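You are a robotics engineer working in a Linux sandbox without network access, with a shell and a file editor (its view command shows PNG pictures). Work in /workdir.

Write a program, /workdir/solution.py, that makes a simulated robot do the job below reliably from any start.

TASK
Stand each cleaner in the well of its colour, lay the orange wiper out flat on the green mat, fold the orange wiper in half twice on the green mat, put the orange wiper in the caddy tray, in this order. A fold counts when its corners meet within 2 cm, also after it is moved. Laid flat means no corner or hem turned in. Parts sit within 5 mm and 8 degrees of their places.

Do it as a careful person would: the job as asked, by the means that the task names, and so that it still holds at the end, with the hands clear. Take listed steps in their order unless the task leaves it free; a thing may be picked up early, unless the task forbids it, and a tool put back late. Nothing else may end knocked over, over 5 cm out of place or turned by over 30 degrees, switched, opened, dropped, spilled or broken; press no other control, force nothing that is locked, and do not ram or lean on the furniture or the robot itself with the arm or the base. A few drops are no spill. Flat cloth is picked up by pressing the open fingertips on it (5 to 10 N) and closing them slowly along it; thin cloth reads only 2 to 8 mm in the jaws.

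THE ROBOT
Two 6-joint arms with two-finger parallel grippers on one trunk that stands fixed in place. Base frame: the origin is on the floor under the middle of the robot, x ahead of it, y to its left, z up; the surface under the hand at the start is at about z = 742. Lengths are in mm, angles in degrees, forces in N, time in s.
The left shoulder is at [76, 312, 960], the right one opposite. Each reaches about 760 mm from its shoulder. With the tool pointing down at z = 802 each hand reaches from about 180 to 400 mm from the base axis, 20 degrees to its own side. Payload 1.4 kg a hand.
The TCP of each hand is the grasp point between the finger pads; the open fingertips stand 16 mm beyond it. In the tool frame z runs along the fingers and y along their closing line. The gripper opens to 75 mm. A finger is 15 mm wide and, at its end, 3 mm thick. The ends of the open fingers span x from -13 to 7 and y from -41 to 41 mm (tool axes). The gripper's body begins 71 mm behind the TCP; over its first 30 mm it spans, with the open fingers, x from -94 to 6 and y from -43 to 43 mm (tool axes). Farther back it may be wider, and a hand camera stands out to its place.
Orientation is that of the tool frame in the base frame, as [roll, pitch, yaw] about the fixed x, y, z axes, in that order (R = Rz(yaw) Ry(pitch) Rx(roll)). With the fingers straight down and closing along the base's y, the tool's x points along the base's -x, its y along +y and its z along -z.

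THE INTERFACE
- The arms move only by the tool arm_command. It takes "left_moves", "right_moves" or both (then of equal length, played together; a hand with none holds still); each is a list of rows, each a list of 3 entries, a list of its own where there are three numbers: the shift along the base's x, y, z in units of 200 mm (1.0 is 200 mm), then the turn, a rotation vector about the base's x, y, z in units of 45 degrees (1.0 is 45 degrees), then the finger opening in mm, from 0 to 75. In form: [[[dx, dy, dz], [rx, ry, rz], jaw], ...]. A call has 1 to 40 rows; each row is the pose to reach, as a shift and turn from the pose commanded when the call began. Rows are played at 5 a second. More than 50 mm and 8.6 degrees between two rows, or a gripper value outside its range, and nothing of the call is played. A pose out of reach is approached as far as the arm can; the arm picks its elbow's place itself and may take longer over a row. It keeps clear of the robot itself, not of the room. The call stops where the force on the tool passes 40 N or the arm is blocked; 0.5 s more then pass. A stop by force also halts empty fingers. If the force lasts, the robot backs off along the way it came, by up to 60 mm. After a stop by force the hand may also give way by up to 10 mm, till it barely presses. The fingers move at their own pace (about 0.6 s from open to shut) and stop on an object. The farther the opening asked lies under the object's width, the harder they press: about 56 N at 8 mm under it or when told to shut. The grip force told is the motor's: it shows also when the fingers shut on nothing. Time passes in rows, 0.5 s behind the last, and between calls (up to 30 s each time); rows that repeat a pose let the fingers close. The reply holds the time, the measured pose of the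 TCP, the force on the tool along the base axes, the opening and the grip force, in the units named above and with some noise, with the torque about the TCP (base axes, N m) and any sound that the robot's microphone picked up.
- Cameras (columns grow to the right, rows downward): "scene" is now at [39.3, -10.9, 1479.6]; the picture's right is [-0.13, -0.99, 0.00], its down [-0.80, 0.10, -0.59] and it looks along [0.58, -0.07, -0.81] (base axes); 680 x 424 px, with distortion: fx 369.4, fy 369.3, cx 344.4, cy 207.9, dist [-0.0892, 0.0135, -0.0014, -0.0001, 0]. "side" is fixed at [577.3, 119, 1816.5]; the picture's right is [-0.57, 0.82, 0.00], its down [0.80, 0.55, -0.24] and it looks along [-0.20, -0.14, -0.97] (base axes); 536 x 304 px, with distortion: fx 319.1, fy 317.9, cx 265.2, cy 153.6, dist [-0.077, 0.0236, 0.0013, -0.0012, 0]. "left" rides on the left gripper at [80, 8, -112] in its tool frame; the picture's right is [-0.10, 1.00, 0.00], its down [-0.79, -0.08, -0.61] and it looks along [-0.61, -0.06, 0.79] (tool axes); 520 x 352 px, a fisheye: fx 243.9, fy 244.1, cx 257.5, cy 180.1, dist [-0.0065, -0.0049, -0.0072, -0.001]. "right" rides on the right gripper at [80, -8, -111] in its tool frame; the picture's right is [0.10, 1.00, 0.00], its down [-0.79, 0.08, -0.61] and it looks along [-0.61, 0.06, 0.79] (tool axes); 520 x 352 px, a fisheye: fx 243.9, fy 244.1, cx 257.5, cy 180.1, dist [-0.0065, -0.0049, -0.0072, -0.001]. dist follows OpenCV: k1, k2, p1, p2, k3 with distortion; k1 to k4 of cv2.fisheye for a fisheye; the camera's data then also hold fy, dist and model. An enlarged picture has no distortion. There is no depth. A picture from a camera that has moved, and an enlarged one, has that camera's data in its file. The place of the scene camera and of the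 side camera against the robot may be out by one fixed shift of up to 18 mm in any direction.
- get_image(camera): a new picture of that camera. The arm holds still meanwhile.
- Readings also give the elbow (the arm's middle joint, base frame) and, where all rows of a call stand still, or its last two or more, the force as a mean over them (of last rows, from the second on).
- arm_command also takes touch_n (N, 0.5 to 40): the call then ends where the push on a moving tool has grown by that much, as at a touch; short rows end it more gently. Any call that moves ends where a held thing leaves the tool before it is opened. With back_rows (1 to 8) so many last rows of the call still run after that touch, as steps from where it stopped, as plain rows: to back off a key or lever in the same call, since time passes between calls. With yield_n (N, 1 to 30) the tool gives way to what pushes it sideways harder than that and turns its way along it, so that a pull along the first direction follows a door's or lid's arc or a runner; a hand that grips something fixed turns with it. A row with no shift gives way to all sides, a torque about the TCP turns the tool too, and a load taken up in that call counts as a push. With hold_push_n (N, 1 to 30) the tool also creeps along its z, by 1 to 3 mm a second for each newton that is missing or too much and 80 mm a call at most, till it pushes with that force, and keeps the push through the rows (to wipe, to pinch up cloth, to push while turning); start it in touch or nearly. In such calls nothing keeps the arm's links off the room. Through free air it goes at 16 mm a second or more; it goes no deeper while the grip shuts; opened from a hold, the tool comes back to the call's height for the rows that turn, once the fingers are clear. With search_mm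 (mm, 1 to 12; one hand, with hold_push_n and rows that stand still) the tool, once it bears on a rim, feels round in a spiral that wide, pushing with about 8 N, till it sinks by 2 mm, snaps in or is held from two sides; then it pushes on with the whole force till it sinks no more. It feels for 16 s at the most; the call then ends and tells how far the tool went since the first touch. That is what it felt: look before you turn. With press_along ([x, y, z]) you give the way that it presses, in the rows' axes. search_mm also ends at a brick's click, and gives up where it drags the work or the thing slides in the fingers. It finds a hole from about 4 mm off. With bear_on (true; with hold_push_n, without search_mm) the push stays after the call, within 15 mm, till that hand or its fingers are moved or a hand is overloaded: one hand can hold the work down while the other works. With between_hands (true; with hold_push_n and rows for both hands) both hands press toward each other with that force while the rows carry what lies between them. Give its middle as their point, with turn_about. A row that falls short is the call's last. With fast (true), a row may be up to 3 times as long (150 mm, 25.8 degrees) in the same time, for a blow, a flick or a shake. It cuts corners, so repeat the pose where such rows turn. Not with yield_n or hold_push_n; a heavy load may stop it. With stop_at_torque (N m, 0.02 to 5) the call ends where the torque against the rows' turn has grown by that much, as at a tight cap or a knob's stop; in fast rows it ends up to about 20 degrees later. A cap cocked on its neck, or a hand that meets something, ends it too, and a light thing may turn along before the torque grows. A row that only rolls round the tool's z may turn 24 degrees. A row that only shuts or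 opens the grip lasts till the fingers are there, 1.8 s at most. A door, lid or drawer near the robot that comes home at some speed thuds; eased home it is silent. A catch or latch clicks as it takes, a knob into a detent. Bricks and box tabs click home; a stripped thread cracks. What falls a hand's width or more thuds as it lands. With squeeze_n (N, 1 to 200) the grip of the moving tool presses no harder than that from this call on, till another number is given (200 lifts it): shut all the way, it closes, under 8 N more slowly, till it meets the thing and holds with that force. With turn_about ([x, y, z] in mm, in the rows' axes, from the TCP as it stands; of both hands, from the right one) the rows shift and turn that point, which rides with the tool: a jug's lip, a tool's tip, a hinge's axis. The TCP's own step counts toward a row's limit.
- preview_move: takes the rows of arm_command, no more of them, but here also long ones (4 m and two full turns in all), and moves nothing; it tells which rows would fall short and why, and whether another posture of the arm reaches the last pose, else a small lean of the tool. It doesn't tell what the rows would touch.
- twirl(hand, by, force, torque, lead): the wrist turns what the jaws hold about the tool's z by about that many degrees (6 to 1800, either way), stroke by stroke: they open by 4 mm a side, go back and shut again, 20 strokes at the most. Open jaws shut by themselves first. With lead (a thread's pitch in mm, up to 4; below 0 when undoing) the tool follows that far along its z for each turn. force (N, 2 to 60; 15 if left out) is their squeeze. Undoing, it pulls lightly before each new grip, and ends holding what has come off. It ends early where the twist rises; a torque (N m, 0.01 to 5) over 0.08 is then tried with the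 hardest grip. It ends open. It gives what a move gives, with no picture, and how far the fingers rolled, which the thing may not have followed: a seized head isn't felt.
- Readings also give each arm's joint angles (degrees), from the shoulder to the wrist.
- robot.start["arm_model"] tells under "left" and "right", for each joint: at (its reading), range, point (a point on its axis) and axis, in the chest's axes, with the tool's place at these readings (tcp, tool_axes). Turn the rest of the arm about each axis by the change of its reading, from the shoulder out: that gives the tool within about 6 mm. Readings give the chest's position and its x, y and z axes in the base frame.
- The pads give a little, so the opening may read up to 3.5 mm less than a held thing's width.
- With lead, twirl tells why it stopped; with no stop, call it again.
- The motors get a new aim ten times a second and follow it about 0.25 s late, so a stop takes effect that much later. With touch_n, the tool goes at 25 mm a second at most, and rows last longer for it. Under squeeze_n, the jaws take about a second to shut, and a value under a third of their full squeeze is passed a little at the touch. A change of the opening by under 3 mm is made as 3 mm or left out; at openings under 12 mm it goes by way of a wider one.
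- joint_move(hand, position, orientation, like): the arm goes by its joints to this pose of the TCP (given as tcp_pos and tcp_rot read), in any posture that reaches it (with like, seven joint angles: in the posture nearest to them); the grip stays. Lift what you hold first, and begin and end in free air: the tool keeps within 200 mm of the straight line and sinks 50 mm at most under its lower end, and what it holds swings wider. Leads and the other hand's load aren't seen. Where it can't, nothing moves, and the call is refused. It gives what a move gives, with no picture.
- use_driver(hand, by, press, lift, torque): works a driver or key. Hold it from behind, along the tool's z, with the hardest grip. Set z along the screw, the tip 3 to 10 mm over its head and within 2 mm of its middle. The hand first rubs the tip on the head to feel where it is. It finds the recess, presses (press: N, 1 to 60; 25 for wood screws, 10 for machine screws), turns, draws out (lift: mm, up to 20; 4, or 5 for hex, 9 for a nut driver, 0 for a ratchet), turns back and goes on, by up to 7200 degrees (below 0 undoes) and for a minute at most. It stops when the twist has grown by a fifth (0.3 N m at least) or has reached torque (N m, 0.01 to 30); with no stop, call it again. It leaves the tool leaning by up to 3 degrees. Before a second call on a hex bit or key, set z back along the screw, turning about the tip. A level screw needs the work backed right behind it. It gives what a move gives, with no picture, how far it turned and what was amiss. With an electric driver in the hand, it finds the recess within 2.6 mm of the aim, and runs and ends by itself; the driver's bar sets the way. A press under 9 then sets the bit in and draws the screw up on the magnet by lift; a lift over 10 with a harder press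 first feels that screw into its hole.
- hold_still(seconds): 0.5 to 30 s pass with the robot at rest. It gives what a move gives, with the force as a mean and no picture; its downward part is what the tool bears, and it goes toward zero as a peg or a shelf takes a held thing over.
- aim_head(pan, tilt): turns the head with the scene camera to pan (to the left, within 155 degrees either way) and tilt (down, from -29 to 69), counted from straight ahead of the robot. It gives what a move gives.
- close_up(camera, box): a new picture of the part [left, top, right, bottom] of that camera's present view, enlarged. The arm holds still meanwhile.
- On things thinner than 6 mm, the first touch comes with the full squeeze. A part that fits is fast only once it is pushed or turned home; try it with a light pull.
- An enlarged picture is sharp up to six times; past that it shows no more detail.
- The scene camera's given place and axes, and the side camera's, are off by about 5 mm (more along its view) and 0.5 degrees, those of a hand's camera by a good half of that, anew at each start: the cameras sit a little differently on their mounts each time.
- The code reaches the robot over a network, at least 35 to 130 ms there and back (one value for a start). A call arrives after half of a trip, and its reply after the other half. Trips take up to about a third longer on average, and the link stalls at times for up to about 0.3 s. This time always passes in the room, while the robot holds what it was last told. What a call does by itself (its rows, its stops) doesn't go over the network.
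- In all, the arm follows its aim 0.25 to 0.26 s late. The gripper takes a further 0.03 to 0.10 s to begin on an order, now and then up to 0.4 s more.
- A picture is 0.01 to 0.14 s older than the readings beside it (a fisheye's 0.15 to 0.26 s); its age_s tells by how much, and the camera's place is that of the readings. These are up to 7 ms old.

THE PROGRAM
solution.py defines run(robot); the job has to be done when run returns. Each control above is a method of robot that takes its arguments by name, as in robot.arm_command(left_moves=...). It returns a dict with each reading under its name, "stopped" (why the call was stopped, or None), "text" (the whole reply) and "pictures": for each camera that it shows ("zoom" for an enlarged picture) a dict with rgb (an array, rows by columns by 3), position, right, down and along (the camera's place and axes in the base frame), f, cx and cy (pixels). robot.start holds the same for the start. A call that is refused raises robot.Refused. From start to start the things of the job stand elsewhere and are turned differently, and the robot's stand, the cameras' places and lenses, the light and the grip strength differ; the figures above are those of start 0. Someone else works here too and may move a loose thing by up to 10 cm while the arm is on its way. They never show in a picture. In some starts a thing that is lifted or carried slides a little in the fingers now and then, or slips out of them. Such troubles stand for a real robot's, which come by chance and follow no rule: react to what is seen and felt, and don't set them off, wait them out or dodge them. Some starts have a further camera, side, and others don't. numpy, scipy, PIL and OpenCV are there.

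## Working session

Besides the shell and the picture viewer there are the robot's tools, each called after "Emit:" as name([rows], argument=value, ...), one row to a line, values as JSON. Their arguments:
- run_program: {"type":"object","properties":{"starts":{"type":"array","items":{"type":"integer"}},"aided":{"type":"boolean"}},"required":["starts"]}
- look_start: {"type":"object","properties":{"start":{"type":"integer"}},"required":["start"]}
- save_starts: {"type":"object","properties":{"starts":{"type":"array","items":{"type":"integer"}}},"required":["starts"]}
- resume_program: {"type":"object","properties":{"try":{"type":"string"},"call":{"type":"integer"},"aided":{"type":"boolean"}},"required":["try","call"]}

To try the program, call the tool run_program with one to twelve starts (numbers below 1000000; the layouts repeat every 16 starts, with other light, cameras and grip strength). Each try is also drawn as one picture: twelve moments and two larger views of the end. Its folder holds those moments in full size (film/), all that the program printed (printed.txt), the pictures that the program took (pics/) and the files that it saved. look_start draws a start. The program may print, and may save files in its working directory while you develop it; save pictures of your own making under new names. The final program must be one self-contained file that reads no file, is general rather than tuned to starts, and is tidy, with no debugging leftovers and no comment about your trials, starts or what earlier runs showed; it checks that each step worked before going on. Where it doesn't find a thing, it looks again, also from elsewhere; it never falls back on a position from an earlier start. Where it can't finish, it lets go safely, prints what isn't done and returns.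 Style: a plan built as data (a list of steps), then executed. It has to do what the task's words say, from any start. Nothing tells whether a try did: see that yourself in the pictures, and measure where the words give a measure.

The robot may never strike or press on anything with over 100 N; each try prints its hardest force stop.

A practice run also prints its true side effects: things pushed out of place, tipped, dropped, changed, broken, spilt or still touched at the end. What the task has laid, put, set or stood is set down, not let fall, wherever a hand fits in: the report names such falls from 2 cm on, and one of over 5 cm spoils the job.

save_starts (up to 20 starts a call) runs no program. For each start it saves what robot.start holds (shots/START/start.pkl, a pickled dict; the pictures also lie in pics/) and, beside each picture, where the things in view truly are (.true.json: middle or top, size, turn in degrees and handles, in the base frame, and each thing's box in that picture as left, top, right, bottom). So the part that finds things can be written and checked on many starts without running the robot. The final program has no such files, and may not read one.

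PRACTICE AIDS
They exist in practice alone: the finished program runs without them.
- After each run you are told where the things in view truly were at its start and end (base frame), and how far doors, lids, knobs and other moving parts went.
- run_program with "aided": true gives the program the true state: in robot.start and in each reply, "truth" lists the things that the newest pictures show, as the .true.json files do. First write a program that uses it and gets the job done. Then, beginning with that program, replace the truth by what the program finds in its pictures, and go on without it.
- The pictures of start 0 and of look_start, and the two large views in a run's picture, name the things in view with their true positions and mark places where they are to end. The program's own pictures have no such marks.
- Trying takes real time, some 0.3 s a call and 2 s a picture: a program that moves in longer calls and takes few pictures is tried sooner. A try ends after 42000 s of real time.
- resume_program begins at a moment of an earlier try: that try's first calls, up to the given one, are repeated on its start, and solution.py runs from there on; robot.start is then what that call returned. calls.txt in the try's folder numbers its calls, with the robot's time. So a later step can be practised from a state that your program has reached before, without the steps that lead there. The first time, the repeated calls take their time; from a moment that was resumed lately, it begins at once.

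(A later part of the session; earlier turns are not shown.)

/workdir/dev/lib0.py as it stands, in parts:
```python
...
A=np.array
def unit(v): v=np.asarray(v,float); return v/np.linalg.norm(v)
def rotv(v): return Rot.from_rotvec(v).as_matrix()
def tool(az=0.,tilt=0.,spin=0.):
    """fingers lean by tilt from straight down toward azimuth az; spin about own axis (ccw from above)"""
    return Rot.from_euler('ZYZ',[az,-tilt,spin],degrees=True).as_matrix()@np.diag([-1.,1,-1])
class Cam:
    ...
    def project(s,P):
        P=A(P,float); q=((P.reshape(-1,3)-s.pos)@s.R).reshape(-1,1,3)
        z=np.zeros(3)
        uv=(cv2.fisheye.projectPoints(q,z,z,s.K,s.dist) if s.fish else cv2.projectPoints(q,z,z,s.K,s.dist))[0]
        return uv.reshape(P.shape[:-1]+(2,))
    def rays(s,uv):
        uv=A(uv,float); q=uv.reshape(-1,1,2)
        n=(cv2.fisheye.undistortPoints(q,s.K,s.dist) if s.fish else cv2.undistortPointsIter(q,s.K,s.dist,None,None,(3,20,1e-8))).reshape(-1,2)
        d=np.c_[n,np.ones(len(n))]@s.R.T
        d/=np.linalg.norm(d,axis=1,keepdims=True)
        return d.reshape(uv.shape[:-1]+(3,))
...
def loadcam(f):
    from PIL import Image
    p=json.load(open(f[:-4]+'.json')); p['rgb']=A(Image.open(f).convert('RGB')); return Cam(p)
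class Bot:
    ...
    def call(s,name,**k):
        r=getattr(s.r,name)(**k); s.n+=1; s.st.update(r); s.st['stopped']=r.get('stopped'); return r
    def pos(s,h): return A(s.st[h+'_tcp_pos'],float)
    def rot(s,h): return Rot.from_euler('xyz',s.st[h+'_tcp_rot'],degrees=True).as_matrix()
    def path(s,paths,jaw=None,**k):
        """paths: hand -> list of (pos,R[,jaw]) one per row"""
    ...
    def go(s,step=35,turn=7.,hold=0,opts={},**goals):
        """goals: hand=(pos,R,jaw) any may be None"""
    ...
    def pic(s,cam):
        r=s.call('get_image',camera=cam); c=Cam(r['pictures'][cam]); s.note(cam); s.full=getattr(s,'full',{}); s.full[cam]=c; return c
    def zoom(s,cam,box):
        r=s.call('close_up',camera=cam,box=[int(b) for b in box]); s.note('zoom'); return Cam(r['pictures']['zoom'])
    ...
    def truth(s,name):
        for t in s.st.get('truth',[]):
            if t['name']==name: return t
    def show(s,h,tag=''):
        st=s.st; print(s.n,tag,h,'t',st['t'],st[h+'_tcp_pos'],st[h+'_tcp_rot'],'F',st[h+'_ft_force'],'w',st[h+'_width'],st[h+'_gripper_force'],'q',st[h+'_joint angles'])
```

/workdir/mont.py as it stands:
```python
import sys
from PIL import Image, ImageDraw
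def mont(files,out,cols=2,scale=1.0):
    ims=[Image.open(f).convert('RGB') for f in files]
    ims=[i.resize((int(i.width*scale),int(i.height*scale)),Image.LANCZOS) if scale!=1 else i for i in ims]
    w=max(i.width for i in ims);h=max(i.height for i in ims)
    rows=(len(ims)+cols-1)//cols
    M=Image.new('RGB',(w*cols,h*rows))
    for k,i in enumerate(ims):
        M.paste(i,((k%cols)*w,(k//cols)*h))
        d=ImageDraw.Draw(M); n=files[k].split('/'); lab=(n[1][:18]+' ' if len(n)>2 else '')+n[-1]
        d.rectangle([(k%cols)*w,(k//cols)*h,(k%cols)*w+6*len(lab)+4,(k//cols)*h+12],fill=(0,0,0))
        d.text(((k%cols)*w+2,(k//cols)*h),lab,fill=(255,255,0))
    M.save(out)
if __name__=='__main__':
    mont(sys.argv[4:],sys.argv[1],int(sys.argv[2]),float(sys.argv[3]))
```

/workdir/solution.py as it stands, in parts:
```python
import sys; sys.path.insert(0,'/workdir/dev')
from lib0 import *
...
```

View /workdir/v/m.png

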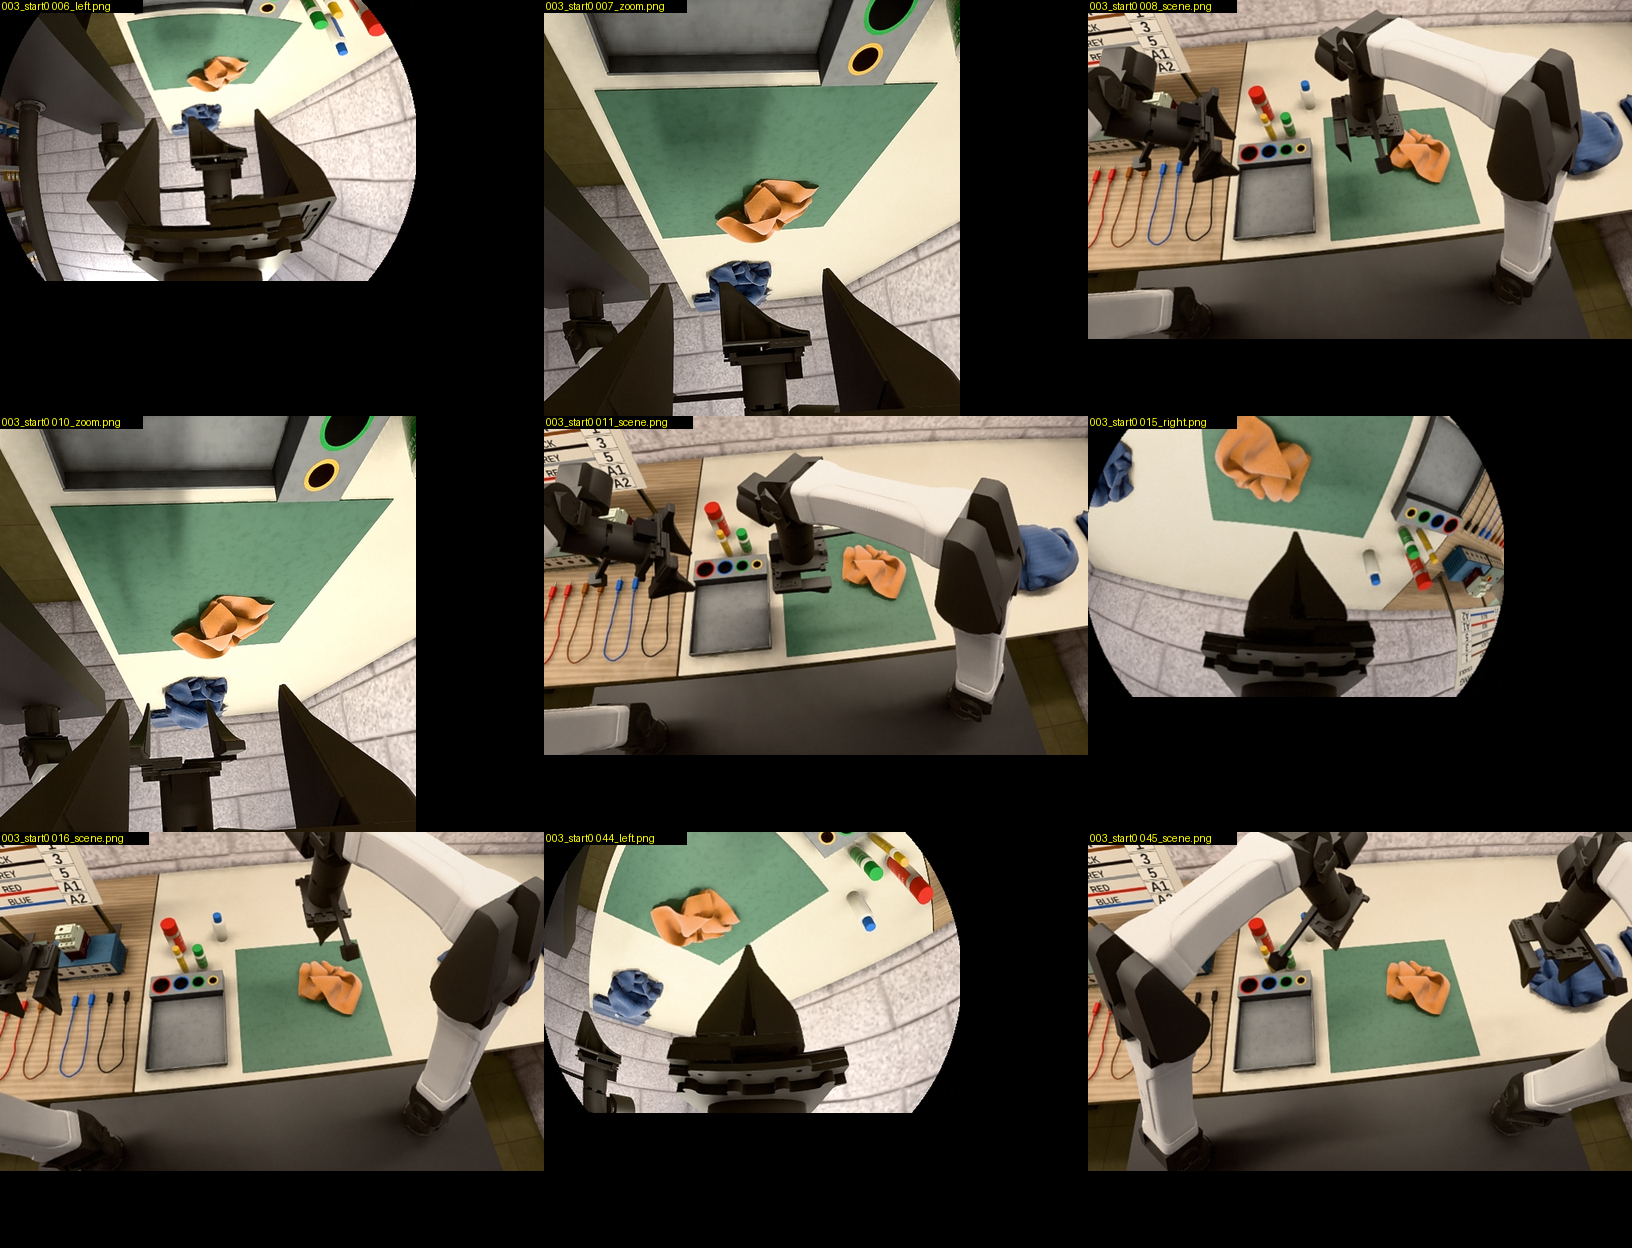

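```bash
cd /workdir; cat > dev/poseerr.py <<'EOF'
import sys,glob,copy; sys.path.insert(0,'/workdir/dev')
from lib0 import *
from scipy.optimize import least_squares
from scipy import ndimage as ndi
def matmask(rgb):
    f=cv2.GaussianBlur(rgb.astype(np.float32),(0,0),0.6); s=f.sum(2)+20
    g=(f[...,1]-f[...,0])/s
    m=((g>0.03)&(f[...,1]>f[...,2])).astype(np.uint8)
    m=cv2.morphologyEx(m,cv2.MORPH_OPEN,np.ones((3,3)))
    n,l,st,_=cv2.connectedComponentsWithStats(m); return (l==1+np.argmax(st[1:,4])).astype(np.uint8)
def edgepts(c):
    m=matmask(c.rgb); ct=max(cv2.findContours(m,cv2.RETR_EXTERNAL,cv2.CHAIN_APPROX_NONE)[0],key=len)[:,0].astype(float)
    t=np.roll(ct,-3,0)-np.roll(ct,3,0); t/=np.linalg.norm(t,axis=1,keepdims=True)+1e-9; n=np.c_[-t[:,1],t[:,0]]
    lum=c.rgb.astype(np.float32).mean(2)**1.0
    s=np.arange(-4,4.01,.25); P=ct[:,None]+n[:,None]*s[None,:,None]
    v=ndi.map_coordinates(lum,[P[...,1],P[...,0]],order=1)
    lo=v[:,:4].mean(1); hi=v[:,-4:].mean(1); ok=hi>lo+30
    H,W=lum.shape; ok&=(ct[:,0]>5)&(ct[:,1]>5)&(ct[:,0]<W-6)&(ct[:,1]<H-6)
    o=ndi.map_coordinates(c.rgb[...,2].astype(float),[P[:,-1,1],P[:,-1,0]],order=1); ok&=o>0.75*hi
    fr=np.clip((v-lo[:,None])/(hi-lo+1e-6)[:,None],0,1); off=4.125-fr.sum(1)*.25
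    return (ct+n*off[:,None])[ok]
def fit(c,mat,half=188):
    uv=edgepts(c); d=c.rays(uv)
    def res(x):
        dd=d@rotv(np.radians(x[3:])).T; p=c.pos+x[:3]
        k=((742-p[2])/dd[:,2]); P=p+dd*k[:,None]; q=np.abs(P[:,:2]-mat)-half
        return q.max(1)/k*c.K[0,0]
    x=np.zeros(6)
    for fs in (10,3,.7):
        r=least_squares(lambda x:np.r_[res(x),x[:3]/30,x[3:]/10],x,loss='soft_l1',f_scale=fs); x=r.x
    cov=np.linalg.inv(r.jac.T@r.jac)
    return x,np.median(np.abs(res(x))),np.sqrt(np.diag(cov))
if __name__=='__main__':
  np.set_printoptions(precision=1,suppress=True,linewidth=200)
  for run in sys.argv[1:]:
    log=pickle.load(open(run+'/log.pkl','rb')); fs=sorted(f for f in glob.glob(run+'/pics/*.png') if '/000_' not in f)
    for (n,cam,st),f in zip(log,fs):
        if cam=='zoom' or (cam=='scene' and n>15): continue
        c=loadcam(f); x,e,sd=fit(c,A([410,-145.]))
        s=''
        if cam!='scene':
            tcp=A(st[cam+'_tcp_pos']); R=Rot.from_euler('xyz',st[cam+'_tcp_rot'],degrees=True).as_matrix()
            s=f"tcp {tcp} dtcp {c.pos+x[:3]+rotv(np.radians(x[3:]))@(tcp-c.pos)-tcp} rot_tool {R.T@x[3:]}"
        print(n,cam,x,'%.2f'%e,'sd',sd[:3].max().round(1),s)
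EOF
python3 dev/poseerr.py runs/003_start0 runs/003_start16
```

```text
1 scene [  6.4  -1.5 -16.9  -0.5  -0.4   0.4] 0.07 sd 2.9 
5 left [ 1.6 -7.5  1.7 -1.6 -2.6 -0.6] 0.21 sd 1.2 tcp [329.7 200.9 998.3] dtcp [ 1.  -8.2  6.3] rot_tool [-1.2 -2.   2. ]
7 scene [  6.1  -6.1 -15.9  -0.1  -0.4   0.5] 0.07 sd 3.3 
10 scene [  3.8  -3.8 -17.9  -0.3  -0.6   0.5] 0.07 sd 12.1 
13 right [-0.3  3.1 -3.  -1.2 -1.8  1. ] 0.13 sd 1.4 tcp [ 398.5 -148.6 1000.7] dtcp [ 2.5  3.  -0.1] rot_tool [ 1.  -1.8 -1.2]
14 scene [  6.3  -3.4 -16.9  -0.3  -0.4   0.5] 0.07 sd 2.7 
16 right [-0.2  3.7 -3.9 -1.3 -2.4  0.9] 0.09 sd 0.9 tcp [ 304.3 -200.3 1001.3] dtcp [ 4.3  2.5 -0.6] rot_tool [ 1.3 -2.4 -0.9]
19 right [  79.5 -114.9   -2.1   11.5    7.8    7.6] 0.09 sd 10.3 tcp [ 445.2 -102.5  999.4] dtcp [ 58.7 -88.3   2. ] rot_tool [-15.6   1.   -2.5]
22 right [ 0.8  3.1 -1.8 -1.6 -1.5  0.7] 0.11 sd 2.5 tcp [ 451.5 -300.1  982.2] dtcp [3.3 2.  1.7] rot_tool [ 0.8 -1.9 -1. ]
25 right [ 2.2  1.   2.2 -0.6 -1.6  0.4] 0.21 sd 2.1 tcp [349.3 -50.4 947.9] dtcp [3.8 0.8 3.7] rot_tool [ 1.3 -0.8 -0.8]
28 right [-0.4  1.7 -2.4 -1.  -2.   0.8] 0.14 sd 1.5 tcp [ 401.6 -147.1 1002.2] dtcp [2.8 1.4 0.9] rot_tool [ 0.9 -1.9 -1. ]
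31 right [ 1.3  2.5  1.  -1.2 -1.6 -0.2] 0.16 sd 0.4 tcp [ 300.3 -252.   898.2] dtcp [3.1 0.8 3.4] rot_tool [ 1.6 -1.2 -0.6]
34 right [ 0.3  0.8 -2.3 -1.2 -2.   1. ] 0.11 sd 0.6 tcp [ 419.2 -150.4  881. ] dtcp [ 4.  -0.   0.4] rot_tool [ 1.2 -2.  -1.1]
37 right [ 1.2  1.  -2.6 -1.1 -1.8  0.6] 0.14 sd 1.4 tcp [ 399.9 -145.5  998. ] dtcp [4.2 0.3 0.4] rot_tool [ 0.9 -1.8 -0.7]
41 left [ 1.3 -4.6 -1.6 -0.8 -1.  -1.6] 0.18 sd 1.3 tcp [ 401.8    2.5 1001.3] dtcp [ 0.4 -8.1  1. ] rot_tool [ 0.5 -1.3  1.6]
44 left [ 2.3 -6.9 -3.5 -1.  -0.9 -1.6] 0.15 sd 1.2 tcp [349.  -48.6 999.6] dtcp [ 0.6 -9.7 -0.8] rot_tool [ 0.3 -1.4  1.6]
47 left [-66.6 -68.8  18.7   7.   -7.1   3.8] 0.22 sd 11.3 tcp [451.3 -52.4 999.6] dtcp [-54.4 -55.6  20.8] rot_tool [-10.5  -0.8   1.7]
50 left [ 0.3 -9.  -2.5 -0.3 -1.4 -1.5] 0.26 sd 1.9 tcp [349.1 -99.  949. ] dtcp [ -1.  -11.2  -0.1] rot_tool [-0.  -1.1  1.7]
53 left [ 2.2 -5.  -2.1 -0.8 -1.2 -1.5] 0.16 sd 1.3 tcp [ 399.6    0.6 1002.1] dtcp [ 1.7 -8.3  0.8] rot_tool [ 0.4 -1.5  1.5]
56 left [ 1.2 -6.9 -1.  -1.3 -1.7 -1.1] 0.12 sd 0.8 tcp [399.3  99.6 949. ] dtcp [ 0.5 -8.9  2.9] rot_tool [-0.4 -1.8  1.5]
59 left [ 1.6 -3.7 -2.2 -1.1 -1.3 -1.8] 0.18 sd 1.4 tcp [ 399.4   -0.7 1001.8] dtcp [ 0.7 -7.7  1.2] rot_tool [ 0.6 -1.7  1.7]
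1 scene [  9.6  -2.8 -18.6  -0.1   0.5  -0.3] 0.07 sd 3.1 
5 left [-0.7 -0.5  0.4 -0.8 -2.4 -0.7] 0.17 sd 1.2 tcp [ 329.6  199.5 1000.5] dtcp [-1.5 -1.   3. ] rot_tool [-1.1 -1.2  2.1]
7 scene [  9.4  -4.9 -17.5   0.    0.5  -0.3] 0.07 sd 3.9 
10 scene [-70.3 -33.1 -45.7   1.9  -6.1   0.5] 0.29 sd 12.5 
13 right [-1.7  7.9 -6.7 -1.3 -1.8  1.4] 0.08 sd 1.3 tcp [ 400.1 -149.2  999.9] dtcp [ 1.1  8.2 -3.8] rot_tool [ 1.  -1.8 -1.6]
14 scene [ 10.   -3.1 -18.1  -0.1   0.6  -0.3] 0.06 sd 3.4 
16 right [ 1.   9.1 -7.4 -1.4 -2.2  1.3] 0.08 sd 0.9 tcp [ 299.5 -200.  1000. ] dtcp [ 5.   8.3 -4.4] rot_tool [ 1.3 -2.2 -1.3]
19 right [ 2.  -1.6  1.  -0.4 -1.   0.8] 0.06 sd 12.4 tcp [ 447.8 -101.7 1002.3] dtcp [ 2.5 -0.9  2.1] rot_tool [ 0.5 -0.7 -1. ]
22 right [ 1.   9.3 -4.6 -1.7 -1.3  0.9] 0.07 sd 2.2 tcp [ 453.1 -300.3  978. ] dtcp [ 3.3  8.5 -1.5] rot_tool [ 0.9 -1.8 -1.2]
25 right [-8.1 10.7 -6.6 -1.1 -2.9 -0.3] 0.07 sd 2.0 tcp [348.3 -50.5 951.2] dtcp [-3.8  8.8 -3.8] rot_tool [ 2.7 -1.5 -0.7]
28 right [-1.1  7.1 -6.1 -1.1 -2.   1.3] 0.08 sd 1.3 tcp [ 400.5 -146.5  999.4] dtcp [ 1.9  7.6 -2.8] rot_tool [ 0.9 -2.  -1.5]
31 right [ 1.4  8.2 -1.6 -1.5 -1.5 -0.1] 0.11 sd 0.4 tcp [ 300.2 -251.5  900. ] dtcp [2.9 6.6 0.2] rot_tool [ 1.7 -0.9 -0.9]
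34 right [-1.7  5.9 -6.3 -1.1 -2.5  1.1] 0.07 sd 0.6 tcp [ 419.7 -151.8  880.1] dtcp [ 2.9  5.4 -2.8] rot_tool [ 1.1 -2.5 -1.2]
37 right [ 0.1  7.2 -7.4 -1.3 -1.8  0.8] 0.08 sd 1.3 tcp [ 403.  -147.4  998.6] dtcp [ 2.9  6.4 -4.6] rot_tool [ 1.1 -1.7 -1. ]
41 left [-3.9 -0.4 -1.2 -0.6 -0.5 -1.8] 0.12 sd 1.2 tcp [ 400.1   -1.9 1000.9] dtcp [-5.6 -3.7  0.4] rot_tool [ 0.7 -0.8  1.6]
44 left [-2.2 -1.8 -2.1 -0.6 -0.6 -1.3] 0.13 sd 1.1 tcp [ 352.3  -48.4 1000. ] dtcp [-3.6 -3.8 -0.4] rot_tool [ 0.2 -0.8  1.2]
47 left [-21.3 -17.8   5.9   1.9  -2.1  -0.3] 0.17 sd 6.8 tcp [445.3 -49.2 997.1] dtcp [-19.6 -16.3   6.4] rot_tool [-2.3 -0.4  1.6]
50 left [-4.  -2.9 -2.8  0.2 -1.  -1.5] 0.20 sd 1.8 tcp [ 352.5 -103.   949. ] dtcp [-5.7 -4.7 -1.9] rot_tool [ 0.  -0.5  1.7]
53 left [-3.4 -0.9 -0.8 -0.5 -0.8 -1.6] 0.12 sd 1.2 tcp [ 400.3    2.5 1001.4] dtcp [-4.6 -3.8  1. ] rot_tool [ 0.4 -0.9  1.5]
56 left [-1.  -0.9  0.2 -0.7 -1.4 -1.1] 0.09 sd 0.8 tcp [398.4  99.3 949.5] dtcp [-1.8 -2.3  2.6] rot_tool [-0.4 -1.2  1.4]
59 left [-2.1  1.4 -2.3 -0.8 -0.8 -2.3] 0.13 sd 1.2 tcp [ 401.2   -1.1 1001. ] dtcp [-4.3 -2.9 -0. ] rot_tool [ 0.9 -1.1  2.1]
```

```bash
cd /workdir
cat >> dev/lib0.py <<'EOF'
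    def boxat(s,cam,P,half):
        c=s.full[cam]; u=c.project(A(P,float)); H,W=c.rgb.shape[:2]; hx,hy=(half,half) if np.isscalar(half) else half
        x0=np.clip(u[0]-hx,0,W-2*hx); y0=np.clip(u[1]-hy,0,H-2*hy)
        return s.zoom(cam,[x0,y0,x0+2*hx,y0+2*hy])
    def cloth(s,tag=''):
        t=s.truth('orange wiper')
        if t: print(s.n,tag,'cloth',t['centre'],t['own_corners'],'top',t['top_z'],'open',t['lies_open'])
        return t
    def pinch(s,h,xy,R,gap=40,push=6,z=742,end=0,nclose=8):
        tip=R@A([-3,0,16.])
        p=A([xy[0],xy[1],z])-tip
        s.go(**{h:(p+[0,0,70],R,gap)}); s.go(step=20,**{h:(p+[0,0,12],R,gap)})
        s.go(step=4,opts=dict(touch_n=5),**{h:(p+[0,0,-14],R,gap)}); s.show(h,'touch')
        rows=[(s.pos(h),s.rot(h),j) for j in [gap]*2+list(np.linspace(gap,end,nclose))+[end]*2]
        s.path({h:rows},hold_push_n=push,press_along=[0,0,-1]); s.show(h,'shut')
EOF
cat > solution.py <<'EOF'
import sys; sys.path.insert(0,'/workdir/dev')
from lib0 import *
def run(robot):
    b=Bot(robot); b.pic('scene')
    mat=A(b.truth('green mat')['top']); t=b.cloth()
    b.call('aim_head',pan=-15,tilt=55)
    h='right'; c=A(t['centre'])
    b.go(right=([300,-380,1000],tool(0,0),75)); b.pic('scene'); b.boxat('scene',c,(100,62))
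    b.pinch(h,c[:2],tool(20,10),gap=50)
    b.go(right=([mat[0],mat[1],900],tool(20,20))); b.show(h)
    b.go(right=([mat[0],mat[1],1150],tool(20,60))); b.show(h); b.call('hold_still',seconds=1); b.pic('scene'); b.cloth('hang'); b.boxat('scene',[mat[0],mat[1],1000],(160,100))
    b.go(left=([330,200,950],tool(-80,50),75)); b.pic('left')
    t=b.cloth('hang'); low=min(x[2] for x in t['own_corners']); L=1150-low
    b.go(left=([280,400,1000],tool(0,0),75),right=([mat[0],mat[1]+100,742+L+10],tool(20,45)))
    b.go(step=15,right=([mat[0],mat[1]+100-L*.9,800],tool(0,10))); b.pic('scene'); b.cloth('laid'); b.boxat('scene',mat,(160,100))
    b.go(right=(None,None,50),hold=3); b.go(right=([300,-400,1000],tool(0,0))); b.pic('scene'); t=b.cloth('free'); b.boxat('scene',mat,(160,100))
    C=A(t['own_corners']); k=np.argmax(C[:,1]); p=C[k,:2]+unit(A(t['centre'][:2])-C[k,:2])*22
    b.pinch(h,p,tool(40,10,-40),gap=35); b.pic('right')
    b.go(right=([mat[0],mat[1],900],tool(20,20))); b.show(h); b.pic('right')
    b.go(right=([mat[0],mat[1],1220],tool(20,70))); b.show(h); b.call('hold_still',seconds=1); b.pic('scene'); b.cloth('hang'); b.boxat('scene',[mat[0],mat[1],1000],(200,125))
    b.go(left=([330,200,950],tool(-80,55),75)); b.pic('left')
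    b.go(left=([280,400,1000],tool(0,0),75),right=([mat[0],mat[1]+150,1170],tool(20,60)))
    b.go(step=15,right=([mat[0],mat[1]-230,790],tool(0,10))); b.pic('scene'); b.cloth('laid'); b.boxat('scene',mat,(160,100))
EOF
```

```text
(no output)
```

Emit:
run_program(starts=[0], aided=true)

```text
start 0: the program ran to its end; ended at 70 s after 41 calls; force stops 0; side effects: wiper is still touched; picture: runs/004_start0/film.png
truly, at the start (base frame, mm): contact cleaner can middle [615.0, 213.0, 802.0], turned 18.0 degrees; alcohol bottle middle [652.0, 84.0, 790.0], turned 108.0 degrees; swab tube middle [548.0, 140.0, 785.0], turned -62.0 degrees; grease pen middle [538.0, 192.0, 795.0], turned -80.0 degrees; orange wiper middle [439.0, -210.0, 762.0], its own corners [[526.0, -153.0, 743.0], [497.0, -240.0, 743.0], [386.0, -220.0, 743.0], [422.0, -128.0, 752.0]], 26% lying open; green mat top [410.0, -145.0, 742.0], turned 90.0 degrees; caddy tray top [344.0, 180.0, 744.0], turned 90.0 degrees; blue lead middle [344.0, 483.0, 743.0]; black lead middle [344.0, 381.0, 743.0]; brown lead middle [344.0, 585.0, 743.0]; blue plug middle [472.0, 459.0, 746.0], turned -90.0 degrees; blue plug middle [472.0, 507.0, 746.0], turned -90.0 degrees; black plug middle [472.0, 405.0, 746.0], turned -90.0 degrees; brown plug middle [472.0, 561.0, 746.0], turned -90.0 degrees; black plug middle [472.0, 357.0, 746.0], turned -90.0 degrees; brown plug middle [472.0, 609.0, 746.0], turned -90.0 degrees
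truly, at the end (base frame, mm): contact cleaner can middle [615.0, 213.0, 802.0], turned 18.0 degrees; alcohol bottle middle [652.0, 84.0, 790.0], turned 108.0 degrees; swab tube middle [548.0, 140.0, 785.0], turned -62.0 degrees; grease pen middle [538.0, 192.0, 795.0], turned -80.0 degrees; orange wiper middle [406.0, -220.0, 754.0], its own corners [[393.0, -148.0, 755.0], [445.0, -360.0, 785.0], [373.0, -121.0, 746.0], [446.0, -98.0, 746.0]], 36% lying open; green mat top [410.0, -145.0, 742.0], turned 90.0 degrees; caddy tray top [344.0, 180.0, 744.0], turned 90.0 degrees; black lead middle [344.0, 381.0, 743.0]; blue lead middle [344.0, 483.0, 743.0]; blue work t-shirt middle [424.0, -666.0, 786.0], its own corners (two of the hem, then the upper outer ends) [[523.0, -709.0, 742.0], [490.0, -690.0, 741.0], [521.0, -626.0, 770.0], [520.0, -640.0, 744.0]], the middle of its top edge [365.0, -645.0, 819.0], 12% lying open; black plug middle [472.0, 405.0, 746.0], turned -90.0 degrees; black plug middle [472.0, 357.0, 746.0], turned -90.0 degrees; blue plug middle [472.0, 459.0, 746.0], turned -90.0 degrees; brown lead middle [344.0, 585.0, 743.0]; blue plug middle [472.0, 507.0, 746.0], turned -90.0 degrees; brown plug middle [472.0, 561.0, 746.0], turned -90.0 degrees
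.0] [[526.0, -153.0, 743.0], [497.0, -240.0, 743.0], [386.0, -220.0, 743.0], [422.0, -128.0, 752.0]] top 802.0 open 0.26
  stopped: stopped in row 4 (right hand): the force on the tool changed by as much as was asked; the commanded pose now lies on the row's line, as far along as the tool got
8 touch right t 8.4 [436.0, -210.0, 765.1] [179.9, 10.8, -160.2] F [-2.9, -0.9, 1.8] w 50.0 0.1 q [13.6, 39.1, 0.0, 102.7, 27.5, 88.7, -6.2]
9 shut right t 17.2 [435.3, -208.2, 762.0] [179.3, 10.6, -160.5] F [1.8, 1.4, 8.1] w 7.6 8.8 q [13.6, 39.7, 0.0, 102.6, 27.3, 88.2, -5.8]
10  right t 18.9 [405.2, -148.4, 894.6] [-179.5, 19.2, -159.4] F [0.5, -0.3, -2.1] w 2.9 54.3 q [24.0, 17.5, 0.0, 103.8, 39.6, 91.6, 3.2]
11  right t 21.1 [413.1, -145.3, 1149.5] [179.6, 59.6, -160.8] F [-1.2, -2.6, -2.8] w 2.9 54.8 q [25.5, -11.9, 0.0, 94.5, 37.9, 94.9, 3.2]
13 hang cloth [431.0, -136.0, 1050.0] [[466.0, -141.0, 929.0], [480.0, -136.0, 917.0], [369.0, -170.0, 978.0], [485.0, -110.0, 1106.0]] top 1163.0 open 0.13
16 hang cloth [433.0, -138.0, 1050.0] [[469.0, -146.0, 929.0], [483.0, -142.0, 918.0], [370.0, -170.0, 978.0], [486.0, -112.0, 1106.0]] top 1163.0 open 0.13
19 laid cloth [416.0, -183.0, 762.0] [[471.0, -79.0, 743.0], [497.0, -63.0, 752.0], [347.0, -163.0, 751.0], [472.0, -202.0, 767.0]] top 813.0 open 0.25
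23 free cloth [414.0, -186.0, 755.0] [[471.0, -79.0, 743.0], [496.0, -63.0, 753.0], [346.0, -165.0, 763.0], [471.0, -203.0, 765.0]] top 783.0 open 0.28
  stopped: stopped in row 2 (right hand): the force on the tool changed by as much as was asked; the commanded pose now lies on the row's line, as far along as the tool got
27 touch right t 44.3 [478.0, -81.6, 769.2] [173.5, 7.6, 179.6] F [0.5, 0.9, -0.7] w 34.6 0.1 q [24.4, 55.5, 0.0, 71.0, 43.8, 87.3, 24.6]
28 shut right t 48.1 [477.4, -84.0, 760.9] [174.1, 7.3, 179.6] F [1.6, 0.3, 8.5] w 1.8 56.6 q [24.3, 56.5, 0.0, 71.1, 43.3, 87.7, 24.5]
30  right t 49.9 [410.4, -141.4, 894.0] [179.1, 20.3, -160.8] F [3.2, 1.5, -0.1] w 1.8 56.3 q [24.2, 18.1, 0.0, 103.3, 38.3, 90.9, 4.7]
32  right t 52.6 [410.2, -147.8, 1218.7] [-179.3, 69.5, -159.4] F [-1.3, -1.0, -2.9] w 1.8 55.9 q [25.6, -14.1, 0.0, 87.4, 37.4, 95.4, 1.8]
34 hang cloth [429.0, -138.0, 1035.0] [[410.0, -97.0, 977.0], [424.0, -130.0, 1251.0], [369.0, -138.0, 973.0], [476.0, -161.0, 846.0]] top 1251.0 open 0.17
40 laid cloth [406.0, -220.0, 754.0] [[393.0, -148.0, 755.0], [445.0, -360.0, 785.0], [373.0, -121.0, 746.0], [446.0, -98.0, 746.0]] top 788.0 open 0.36
```

```bash
cd /workdir; P=runs/004_start0/pics; ls $P/*.png | xargs -n1 basename | tr '\n' ' '; python3 mont.py v/m.png 3 0.75 $(ls $P/*.png | grep -v -E "/000_|scene" | tail -n +2)
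```

```text
000_left.png 000_right.png 000_scene.png 000_side.png 001_scene.png 004_scene.png 005_zoom.png 015_scene.png 016_zoom.png 018_left.png 022_scene.png 023_zoom.png 026_scene.png 027_zoom.png 033_right.png 036_right.png 039_scene.png 040_zoom.png 042_left.png 047_scene.png 048_zoom.png 
```

View /workdir/v/m.png

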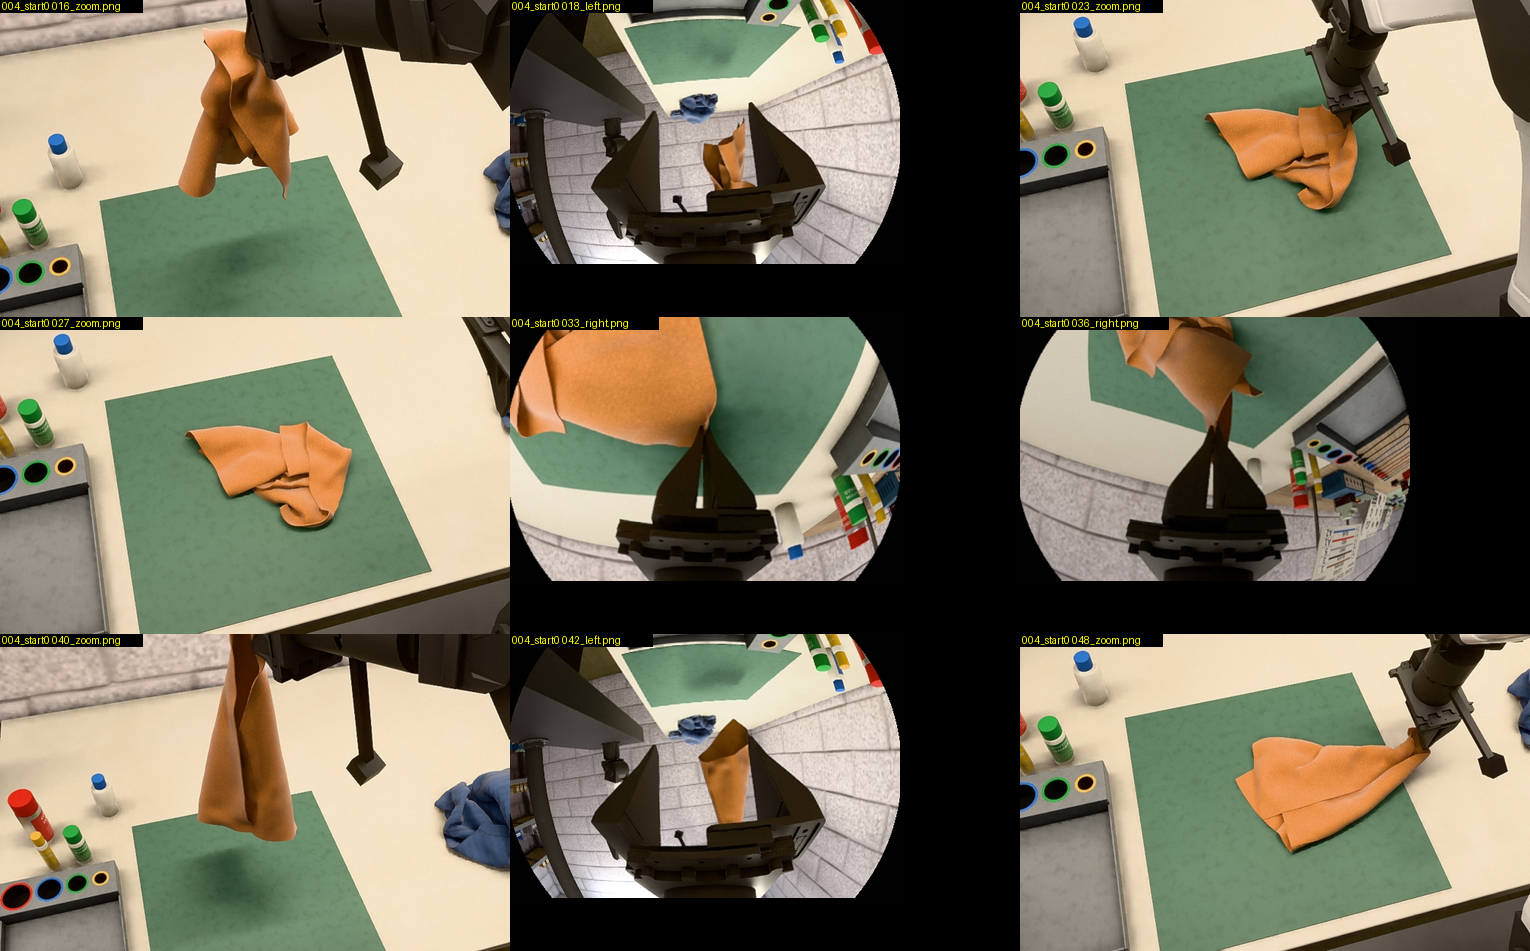

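```bash
cd /workdir; ls -l --time-style=full-iso runs/004_start0 runs/003_start0 runs/003_start16 | grep -E "solution|printed|log"; ls -l --time-style=full-iso runs/004_start0/pics | sed -n '3p;$p'; python3 - <<'EOF'
import pickle,numpy as np,json,glob
from scipy.spatial.transform import Rotation as Rot
np.set_printoptions(precision=1,suppress=True)
for s in (0,5):
  st=pickle.load(open(f'shots/{s}/start.pkl','rb'))
  for h in('left','right'):
    m=st['arm_model'][h]; P=np.array(m['point']);Ax=np.array(m['axis']);q=np.array(m['at'])
    tgt=np.array([0,0,0,90,90,90,0.])
    T=np.eye(4); pts=[];axs=[]
    for i in range(7):
        pts.append(T[:3,:3]@P[i]+T[:3,3]); axs.append(T[:3,:3]@Ax[i])
        R=Rot.from_rotvec(Ax[i]*np.radians(tgt[i]-q[i])).as_matrix(); M=np.eye(4);M[:3,:3]=R;M[:3,3]=P[i]-R@P[i]; T=T@M
    print(h,np.array(pts).tolist().__repr__()[:0],*[p for p in pts],'tcp',T[:3,:3]@m['tcp']+T[:3,3]); print('   ',*[a.round(2) for a in axs],(T[:3,:3]@np.array(m['tool_axes']).T).round(3).tolist())
for s in range(16):
    for f in sorted(glob.glob(f'shots/{s}/pics/*.true.json')):
        T={t['name']:t for t in json.load(open(f))['things']}
        o=[(n,t.get('centre')) for n,t in T.items() if 'shirt' in n]
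        if o: print(s,o,T.get('green mat',{}).get('top'));break
for s in range(16):
    st=pickle.load(open(f'shots/{s}/start.pkl','rb')); print(s,[(c,round(p['f']),p['rgb'].shape[:2]) for c,p in st['pictures'].items()], st['pictures']['side']['position'])
EOF
```

```text
-rw-r--r-- 1 agent agent  108386 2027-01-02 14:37:46.606342450 +0000 log.pkl
-rw-r--r-- 1 agent agent    2432 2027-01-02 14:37:45.479058933 +0000 printed.txt
-rw-r--r-- 1 agent agent    1225 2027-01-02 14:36:53.250439600 +0000 solution.py
-rw-r--r-- 1 agent agent  107872 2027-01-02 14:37:46.572129342 +0000 log.pkl
-rw-r--r-- 1 agent agent    2436 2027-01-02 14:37:45.432698370 +0000 printed.txt
-rw-r--r-- 1 agent agent    1225 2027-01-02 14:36:54.217908733 +0000 solution.py
-rw-r--r-- 1 agent agent   58532 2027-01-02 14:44:03.597649140 +0000 log.pkl
-rw-r--r-- 1 agent agent    2528 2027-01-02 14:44:02.616624798 +0000 printed.txt
-rw-r--r-- 1 agent agent    1795 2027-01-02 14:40:33.928937617 +0000 solution.py
-rw-r--r-- 1 agent agent 271791 1970-01-01 00:00:00.000000000 +0000 000_left.png
-rw-r--r-- 1 agent agent 357041 1970-01-01 00:00:00.000000000 +0000 048_zoom.png
left  [ 60.  300.  -40.9] [ 80. 300.   0.] [ 80. 300.   0.] [ 80. 300. 264.] [325.  300.  324.1] [364.5 300.  250. ] [325.  299.9 214.8] tcp [281.  300.   83.7]
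    [ 0.  0. -1.] [-0.  1.  0.] [0. 0. 0.] [-0.  1. -0.] [-0.  1. -0.] [1. 0. 0.] [-0.  0.  1.] [[-1.0, 0.0, 0.0], [0.0, 1.0, -0.0], [-0.0, -0.0, -1.0]]
right  [  60.  -300.   -40.9] [  80. -300.    0.] [  80. -300.    0.] [  80.  -299.9  264. ] [ 325.  -300.   324.1] [ 364.5 -300.   250. ] [ 325.  -300.   214.8] tcp [ 280.9 -300.    83.7]
    [0. 0. 1.] [-0.  1.  0.] [0. 0. 0.] [-0.  1.  0.] [-0.  1.  0.] [-1. -0. -0.] [-0.  0. -1.] [[-1.0, -0.0, -0.0], [0.0, 1.0, 0.0], [-0.0, 0.0, -1.0]]
left  [ 60.  300.  -40.9] [ 80. 300.   0.] [ 80. 300.   0.] [ 80. 300. 264.] [325. 300. 324.] [364.5 300.  250. ] [325.  300.  214.7] tcp [281.  300.   83.7]
    [ 0.  0. -1.] [-0.  1.  0.] [0. 0. 0.] [-0.  1.  0.] [-0.  1.  0.] [ 1.  0. -0.] [ 0. -0.  1.] [[-1.0, -0.0, -0.0], [-0.0, 1.0, 0.0], [0.0, 0.0, -1.0]]
right  [  60.  -300.   -40.9] [  80. -300.    0.] [  80. -300.    0.] [  80. -300.  264.] [ 325. -300.  324.] [ 364.5 -300.   250. ] [ 325.  -300.   214.7] tcp [ 281.  -300.    83.7]
    [0. 0. 1.] [0. 1. 0.] [0. 0. 0.] [0. 1. 0.] [0. 1. 0.] [-1.  0.  0.] [-0. -0. -1.] [[-1.0, 0.0, -0.0], [0.0, 1.0, -0.0], [0.0, -0.0, -1.0]]
0 [('scene', 369, (424, 680)), ('right', 244, (352, 520)), ('left', 244, (352, 520)), ('side', 319, (304, 536))] [ 577.3  119.  1816.5]
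1 [('scene', 370, (424, 680)), ('right', 244, (352, 520)), ('left', 244, (352, 520)), ('side', 293, (304, 536))] [ 302.8 -128.9 1837.9]
2 [('scene', 316, (424, 680)), ('right', 244, (352, 520)), ('left', 244, (352, 520)), ('side', 366, (304, 536))] [ 456.6   46.7 1851.8]
3 [('scene', 396, (424, 680)), ('right', 244, (352, 520)), ('left', 244, (352, 520)), ('side', 263, (304, 536))] [ 218.3  172.5 1823.3]
4 [('scene', 311, (424, 680)), ('right', 244, (352, 520)), ('left', 244, (352, 520)), ('side', 339, (304, 536))] [ 640.7  -10.3 1796.7]
5 [('scene', 393, (424, 680)), ('right', 244, (352, 520)), ('left', 244, (352, 520)), ('side', 309, (304, 536))] [ 487.7 -129.1 1802.2]
6 [('scene', 381, (424, 680)), ('right', 244, (352, 520)), ('left', 244, (352, 520)), ('side', 316, (304, 536))] [ 565.2   95.4 1810.3]
7 [('scene', 344, (424, 680)), ('right', 244, (352, 520)), ('left', 244, (352, 520)), ('side', 386, (304, 536))] [ 523.   247.5 2164.4]
8 [('scene', 323, (424, 680)), ('right', 244, (352, 520)), ('left', 244, (352, 520)), ('side', 285, (304, 536))] [ 487.2   16.5 1740.2]
9 [('scene', 393, (424, 680)), ('right', 244, (352, 520)), ('left', 244, (352, 520)), ('side', 336, (304, 536))] [ 604.   284.3 1783.5]
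10 [('scene', 316, (424, 680)), ('right', 244, (352, 520)), ('left', 244, (352, 520)), ('side', 291, (304, 536))] [ 504.1 -149.3 1802.1]
11 [('scene', 350, (424, 680)), ('right', 244, (352, 520)), ('left', 244, (352, 520)), ('side', 330, (304, 536))] [ 475.    76.2 1796.4]
12 [('scene', 331, (424, 680)), ('right', 244, (352, 520)), ('left', 244, (352, 520)), ('side', 278, (304, 536))] [ 643.3 -109.6 1675.7]
13 [('scene', 382, (424, 680)), ('right', 244, (352, 520)), ('left', 244, (352, 520)), ('side', 310, (304, 536))] [ 722.9   40.3 1767.4]
14 [('scene', 397, (424, 680)), ('right', 244, (352, 520)), ('left', 244, (352, 520)), ('side', 272, (304, 536))] [ 602.3  -95.2 1716.7]
15 [('scene', 392, (424, 680)), ('right', 244, (352, 520)), ('left', 244, (352, 520)), ('side', 332, (304, 536))] [ 522.8   85.3 1824.8]
```

Emit:
save_starts(starts=[100,101,102,103,104,105,106,107,108,109,110,111,112,113,114,115,116,117,118,119])

```text
shots/100: start.pkl, pics/000_scene.true.json, pics/000_right.true.json, pics/000_left.true.json, pics/000_side.true.json
shots/101: start.pkl, pics/000_scene.true.json, pics/000_right.true.json, pics/000_left.true.json, pics/000_side.true.json
shots/102: start.pkl, pics/000_scene.true.json, pics/000_right.true.json, pics/000_left.true.json, pics/000_side.true.json
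shots/103: start.pkl, pics/000_scene.true.json, pics/000_right.true.json, pics/000_left.true.json, pics/000_side.true.json
shots/104: start.pkl, pics/000_scene.true.json, pics/000_right.true.json, pics/000_left.true.json, pics/000_side.true.json
shots/105: start.pkl, pics/000_scene.true.json, pics/000_right.true.json, pics/000_left.true.json, pics/000_side.true.json
shots/106: start.pkl, pics/000_scene.true.json, pics/000_right.true.json, pics/000_left.true.json, pics/000_side.true.json
shots/107: start.pkl, pics/000_scene.true.json, pics/000_right.true.json, pics/000_left.true.json, pics/000_side.true.json
shots/108: start.pkl, pics/000_scene.true.json, pics/000_right.true.json, pics/000_left.true.json, pics/000_side.true.json
shots/109: start.pkl, pics/000_scene.true.json, pics/000_right.true.json, pics/000_left.true.json, pics/000_side.true.json
shots/110: start.pkl, pics/000_scene.true.json, pics/000_right.true.json, pics/000_left.true.json, pics/000_side.true.json
shots/111: start.pkl, pics/000_scene.true.json, pics/000_right.true.json, pics/000_left.true.json, pics/000_side.true.json
shots/112: start.pkl, pics/000_scene.true.json, pics/000_right.true.json, pics/000_left.true.json, pics/000_side.true.json
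shots/113: start.pkl, pics/000_scene.true.json, pics/000_right.true.json, pics/000_left.true.json, pics/000_side.true.json
shots/114: start.pkl, pics/000_scene.true.json, pics/000_right.true.json, pics/000_left.true.json, pics/000_side.true.json
shots/115: start.pkl, pics/000_scene.true.json, pics/000_right.true.json, pics/000_left.true.json, pics/000_side.true.json
shots/116: start.pkl, pics/000_scene.true.json, pics/000_right.true.json, pics/000_left.true.json, pics/000_side.true.json
shots/117: start.pkl, pics/000_scene.true.json, pics/000_right.true.json, pics/000_left.true.json, pics/000_side.true.json
shots/118: start.pkl, pics/000_scene.true.json, pics/000_right.true.json, pics/000_left.true.json, pics/000_side.true.json
shots/119: start.pkl, pics/000_scene.true.json, pics/000_right.true.json, pics/000_left.true.json, pics/000_side.true.json
```

```bash
cd /workdir
python3 - <<'EOF'
import sys; sys.path.insert(0,'dev')
from lib0 import *
import glob,os
from PIL import Image
S=sorted(int(d) for d in os.listdir('shots'))
M=Image.new('RGB',(340*5,212*4))
for i,s in enumerate([s for s in S if s>=100]): M.paste(Image.open(f'shots/{s}/pics/000_scene.png').resize((340,212),Image.LANCZOS),(i%5*340,i//5*212))
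M.save('v/m.png')
def hsv(c):
    return cv2.cvtColor(np.float32([[c]])/255,cv2.COLOR_RGB2HSV)[0,0]
for cam in ('scene','right'):
  out={}
  for s in S:
    st=pickle.load(open(f'shots/{s}/start.pkl','rb')); c=Cam(st['pictures'][cam])
    T={}
    for f in glob.glob(f'shots/{s}/pics/*.true.json'):
        T.update({t['name']:t for t in json.load(open(f))['things']})
    if cam=='scene': c.pos+=[8,-3,-17]
    if 'green mat' not in T: continue
    m=A(T['green mat']['top'])
    pts={'mat':m+[-100,140,0],'table':m+[-80,-240,0] if cam=='right' else m+[300,120,0],'tray':m+[-66,325,2],'wood':m+[-130,470,0]}
    if cam=='scene':
        for n in('contact cleaner can','alcohol bottle','swab tube','grease pen'):
            if n in T: pts[n]=A(T[n]['centre'][:2]+[T[n]['foot_top_z'][1]-6])
    else: pts['cloth']=A(T['orange wiper']['centre'])+[-20,0,20]
    for n,p in pts.items():
        u=c.project(p).round().astype(int)
        if 2<u[0]<c.rgb.shape[1]-3 and 2<u[1]<c.rgb.shape[0]-3: out.setdefault(n,[]).append(hsv(np.median(c.rgb[u[1]-1:u[1]+2,u[0]-1:u[0]+2].reshape(-1,3),0)))
  for n,v in out.items():
    v=A(v); v[:,0]=np.where(v[:,0]>300,v[:,0]-360,v[:,0]); print(cam,n,len(v),*[np.percentile(v[:,k],[0,10,50,90,100]).round(2 if k else 0) for k in range(3)])
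print([ (s,'side' in pickle.load(open(f'shots/{s}/start.pkl','rb'))['pictures']) for s in S if s>=100])
EOF
```

```text
scene mat 36 [106. 111. 134. 150. 158.] [0.23 0.26 0.3  0.37 0.38] [0.29 0.32 0.37 0.46 0.53]
scene table 36 [ 13.  30.  36.  40. 100.] [0.05 0.11 0.18 0.3  0.85] [0.13 0.62 0.76 0.93 1.  ]
scene tray 36 [  7.  26.  37. 227. 252.] [0.02 0.03 0.07 0.16 0.19] [0.42 0.42 0.5  0.58 0.68]
scene wood 36 [27. 28. 31. 33. 38.] [0.27 0.31 0.36 0.45 0.5 ] [0.42 0.51 0.64 0.75 0.91]
scene contact cleaner can 36 [ 6.  6.  7.  8. 10.] [0.9  0.93 0.97 0.99 1.  ] [0.02 0.65 0.73 0.89 1.  ]
scene alcohol bottle 36 [ 36. 134. 211. 217. 227.] [0.03 0.16 0.8  0.87 0.91] [0.42 0.51 0.62 0.76 0.84]
scene swab tube 36 [ 24. 107. 132. 139. 142.] [0.17 0.47 0.78 0.83 0.94] [0.06 0.45 0.54 0.66 0.73]
scene grease pen 36 [-12.  26.  40.  45.  52.] [0.2  0.29 0.72 0.94 1.  ] [0.07 0.14 0.74 0.92 0.98]
right mat 36 [ 96. 108. 130. 150. 166.] [0.21 0.23 0.27 0.34 0.36] [0.31 0.33 0.4  0.47 0.49]
right table 36 [ 22.  32.  37.  42. 120.] [0.01 0.1  0.16 0.23 0.3 ] [0.73 0.8  0.88 0.99 1.  ]
right tray 36 [-60.  17.  38. 214. 260.] [0.01 0.01 0.08 0.13 0.22] [0.39 0.43 0.5  0.59 0.69]
right wood 36 [  0.  27.  32.  41. 228.] [0.   0.1  0.34 0.47 0.68] [0.   0.07 0.48 0.75 0.91]
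right cloth 36 [26. 26. 28. 30. 31.] [0.53 0.68 0.76 0.87 0.95] [0.4  0.46 0.57 0.8  0.85]
[(100, True), (101, True), (102, True), (103, True), (104, True), (105, True), (106, True), (107, True), (108, True), (109, True), (110, True), (111, True), (112, True), (113, True), (114, True), (115, True), (116, True), (117, True), (118, True), (119, True)]
```

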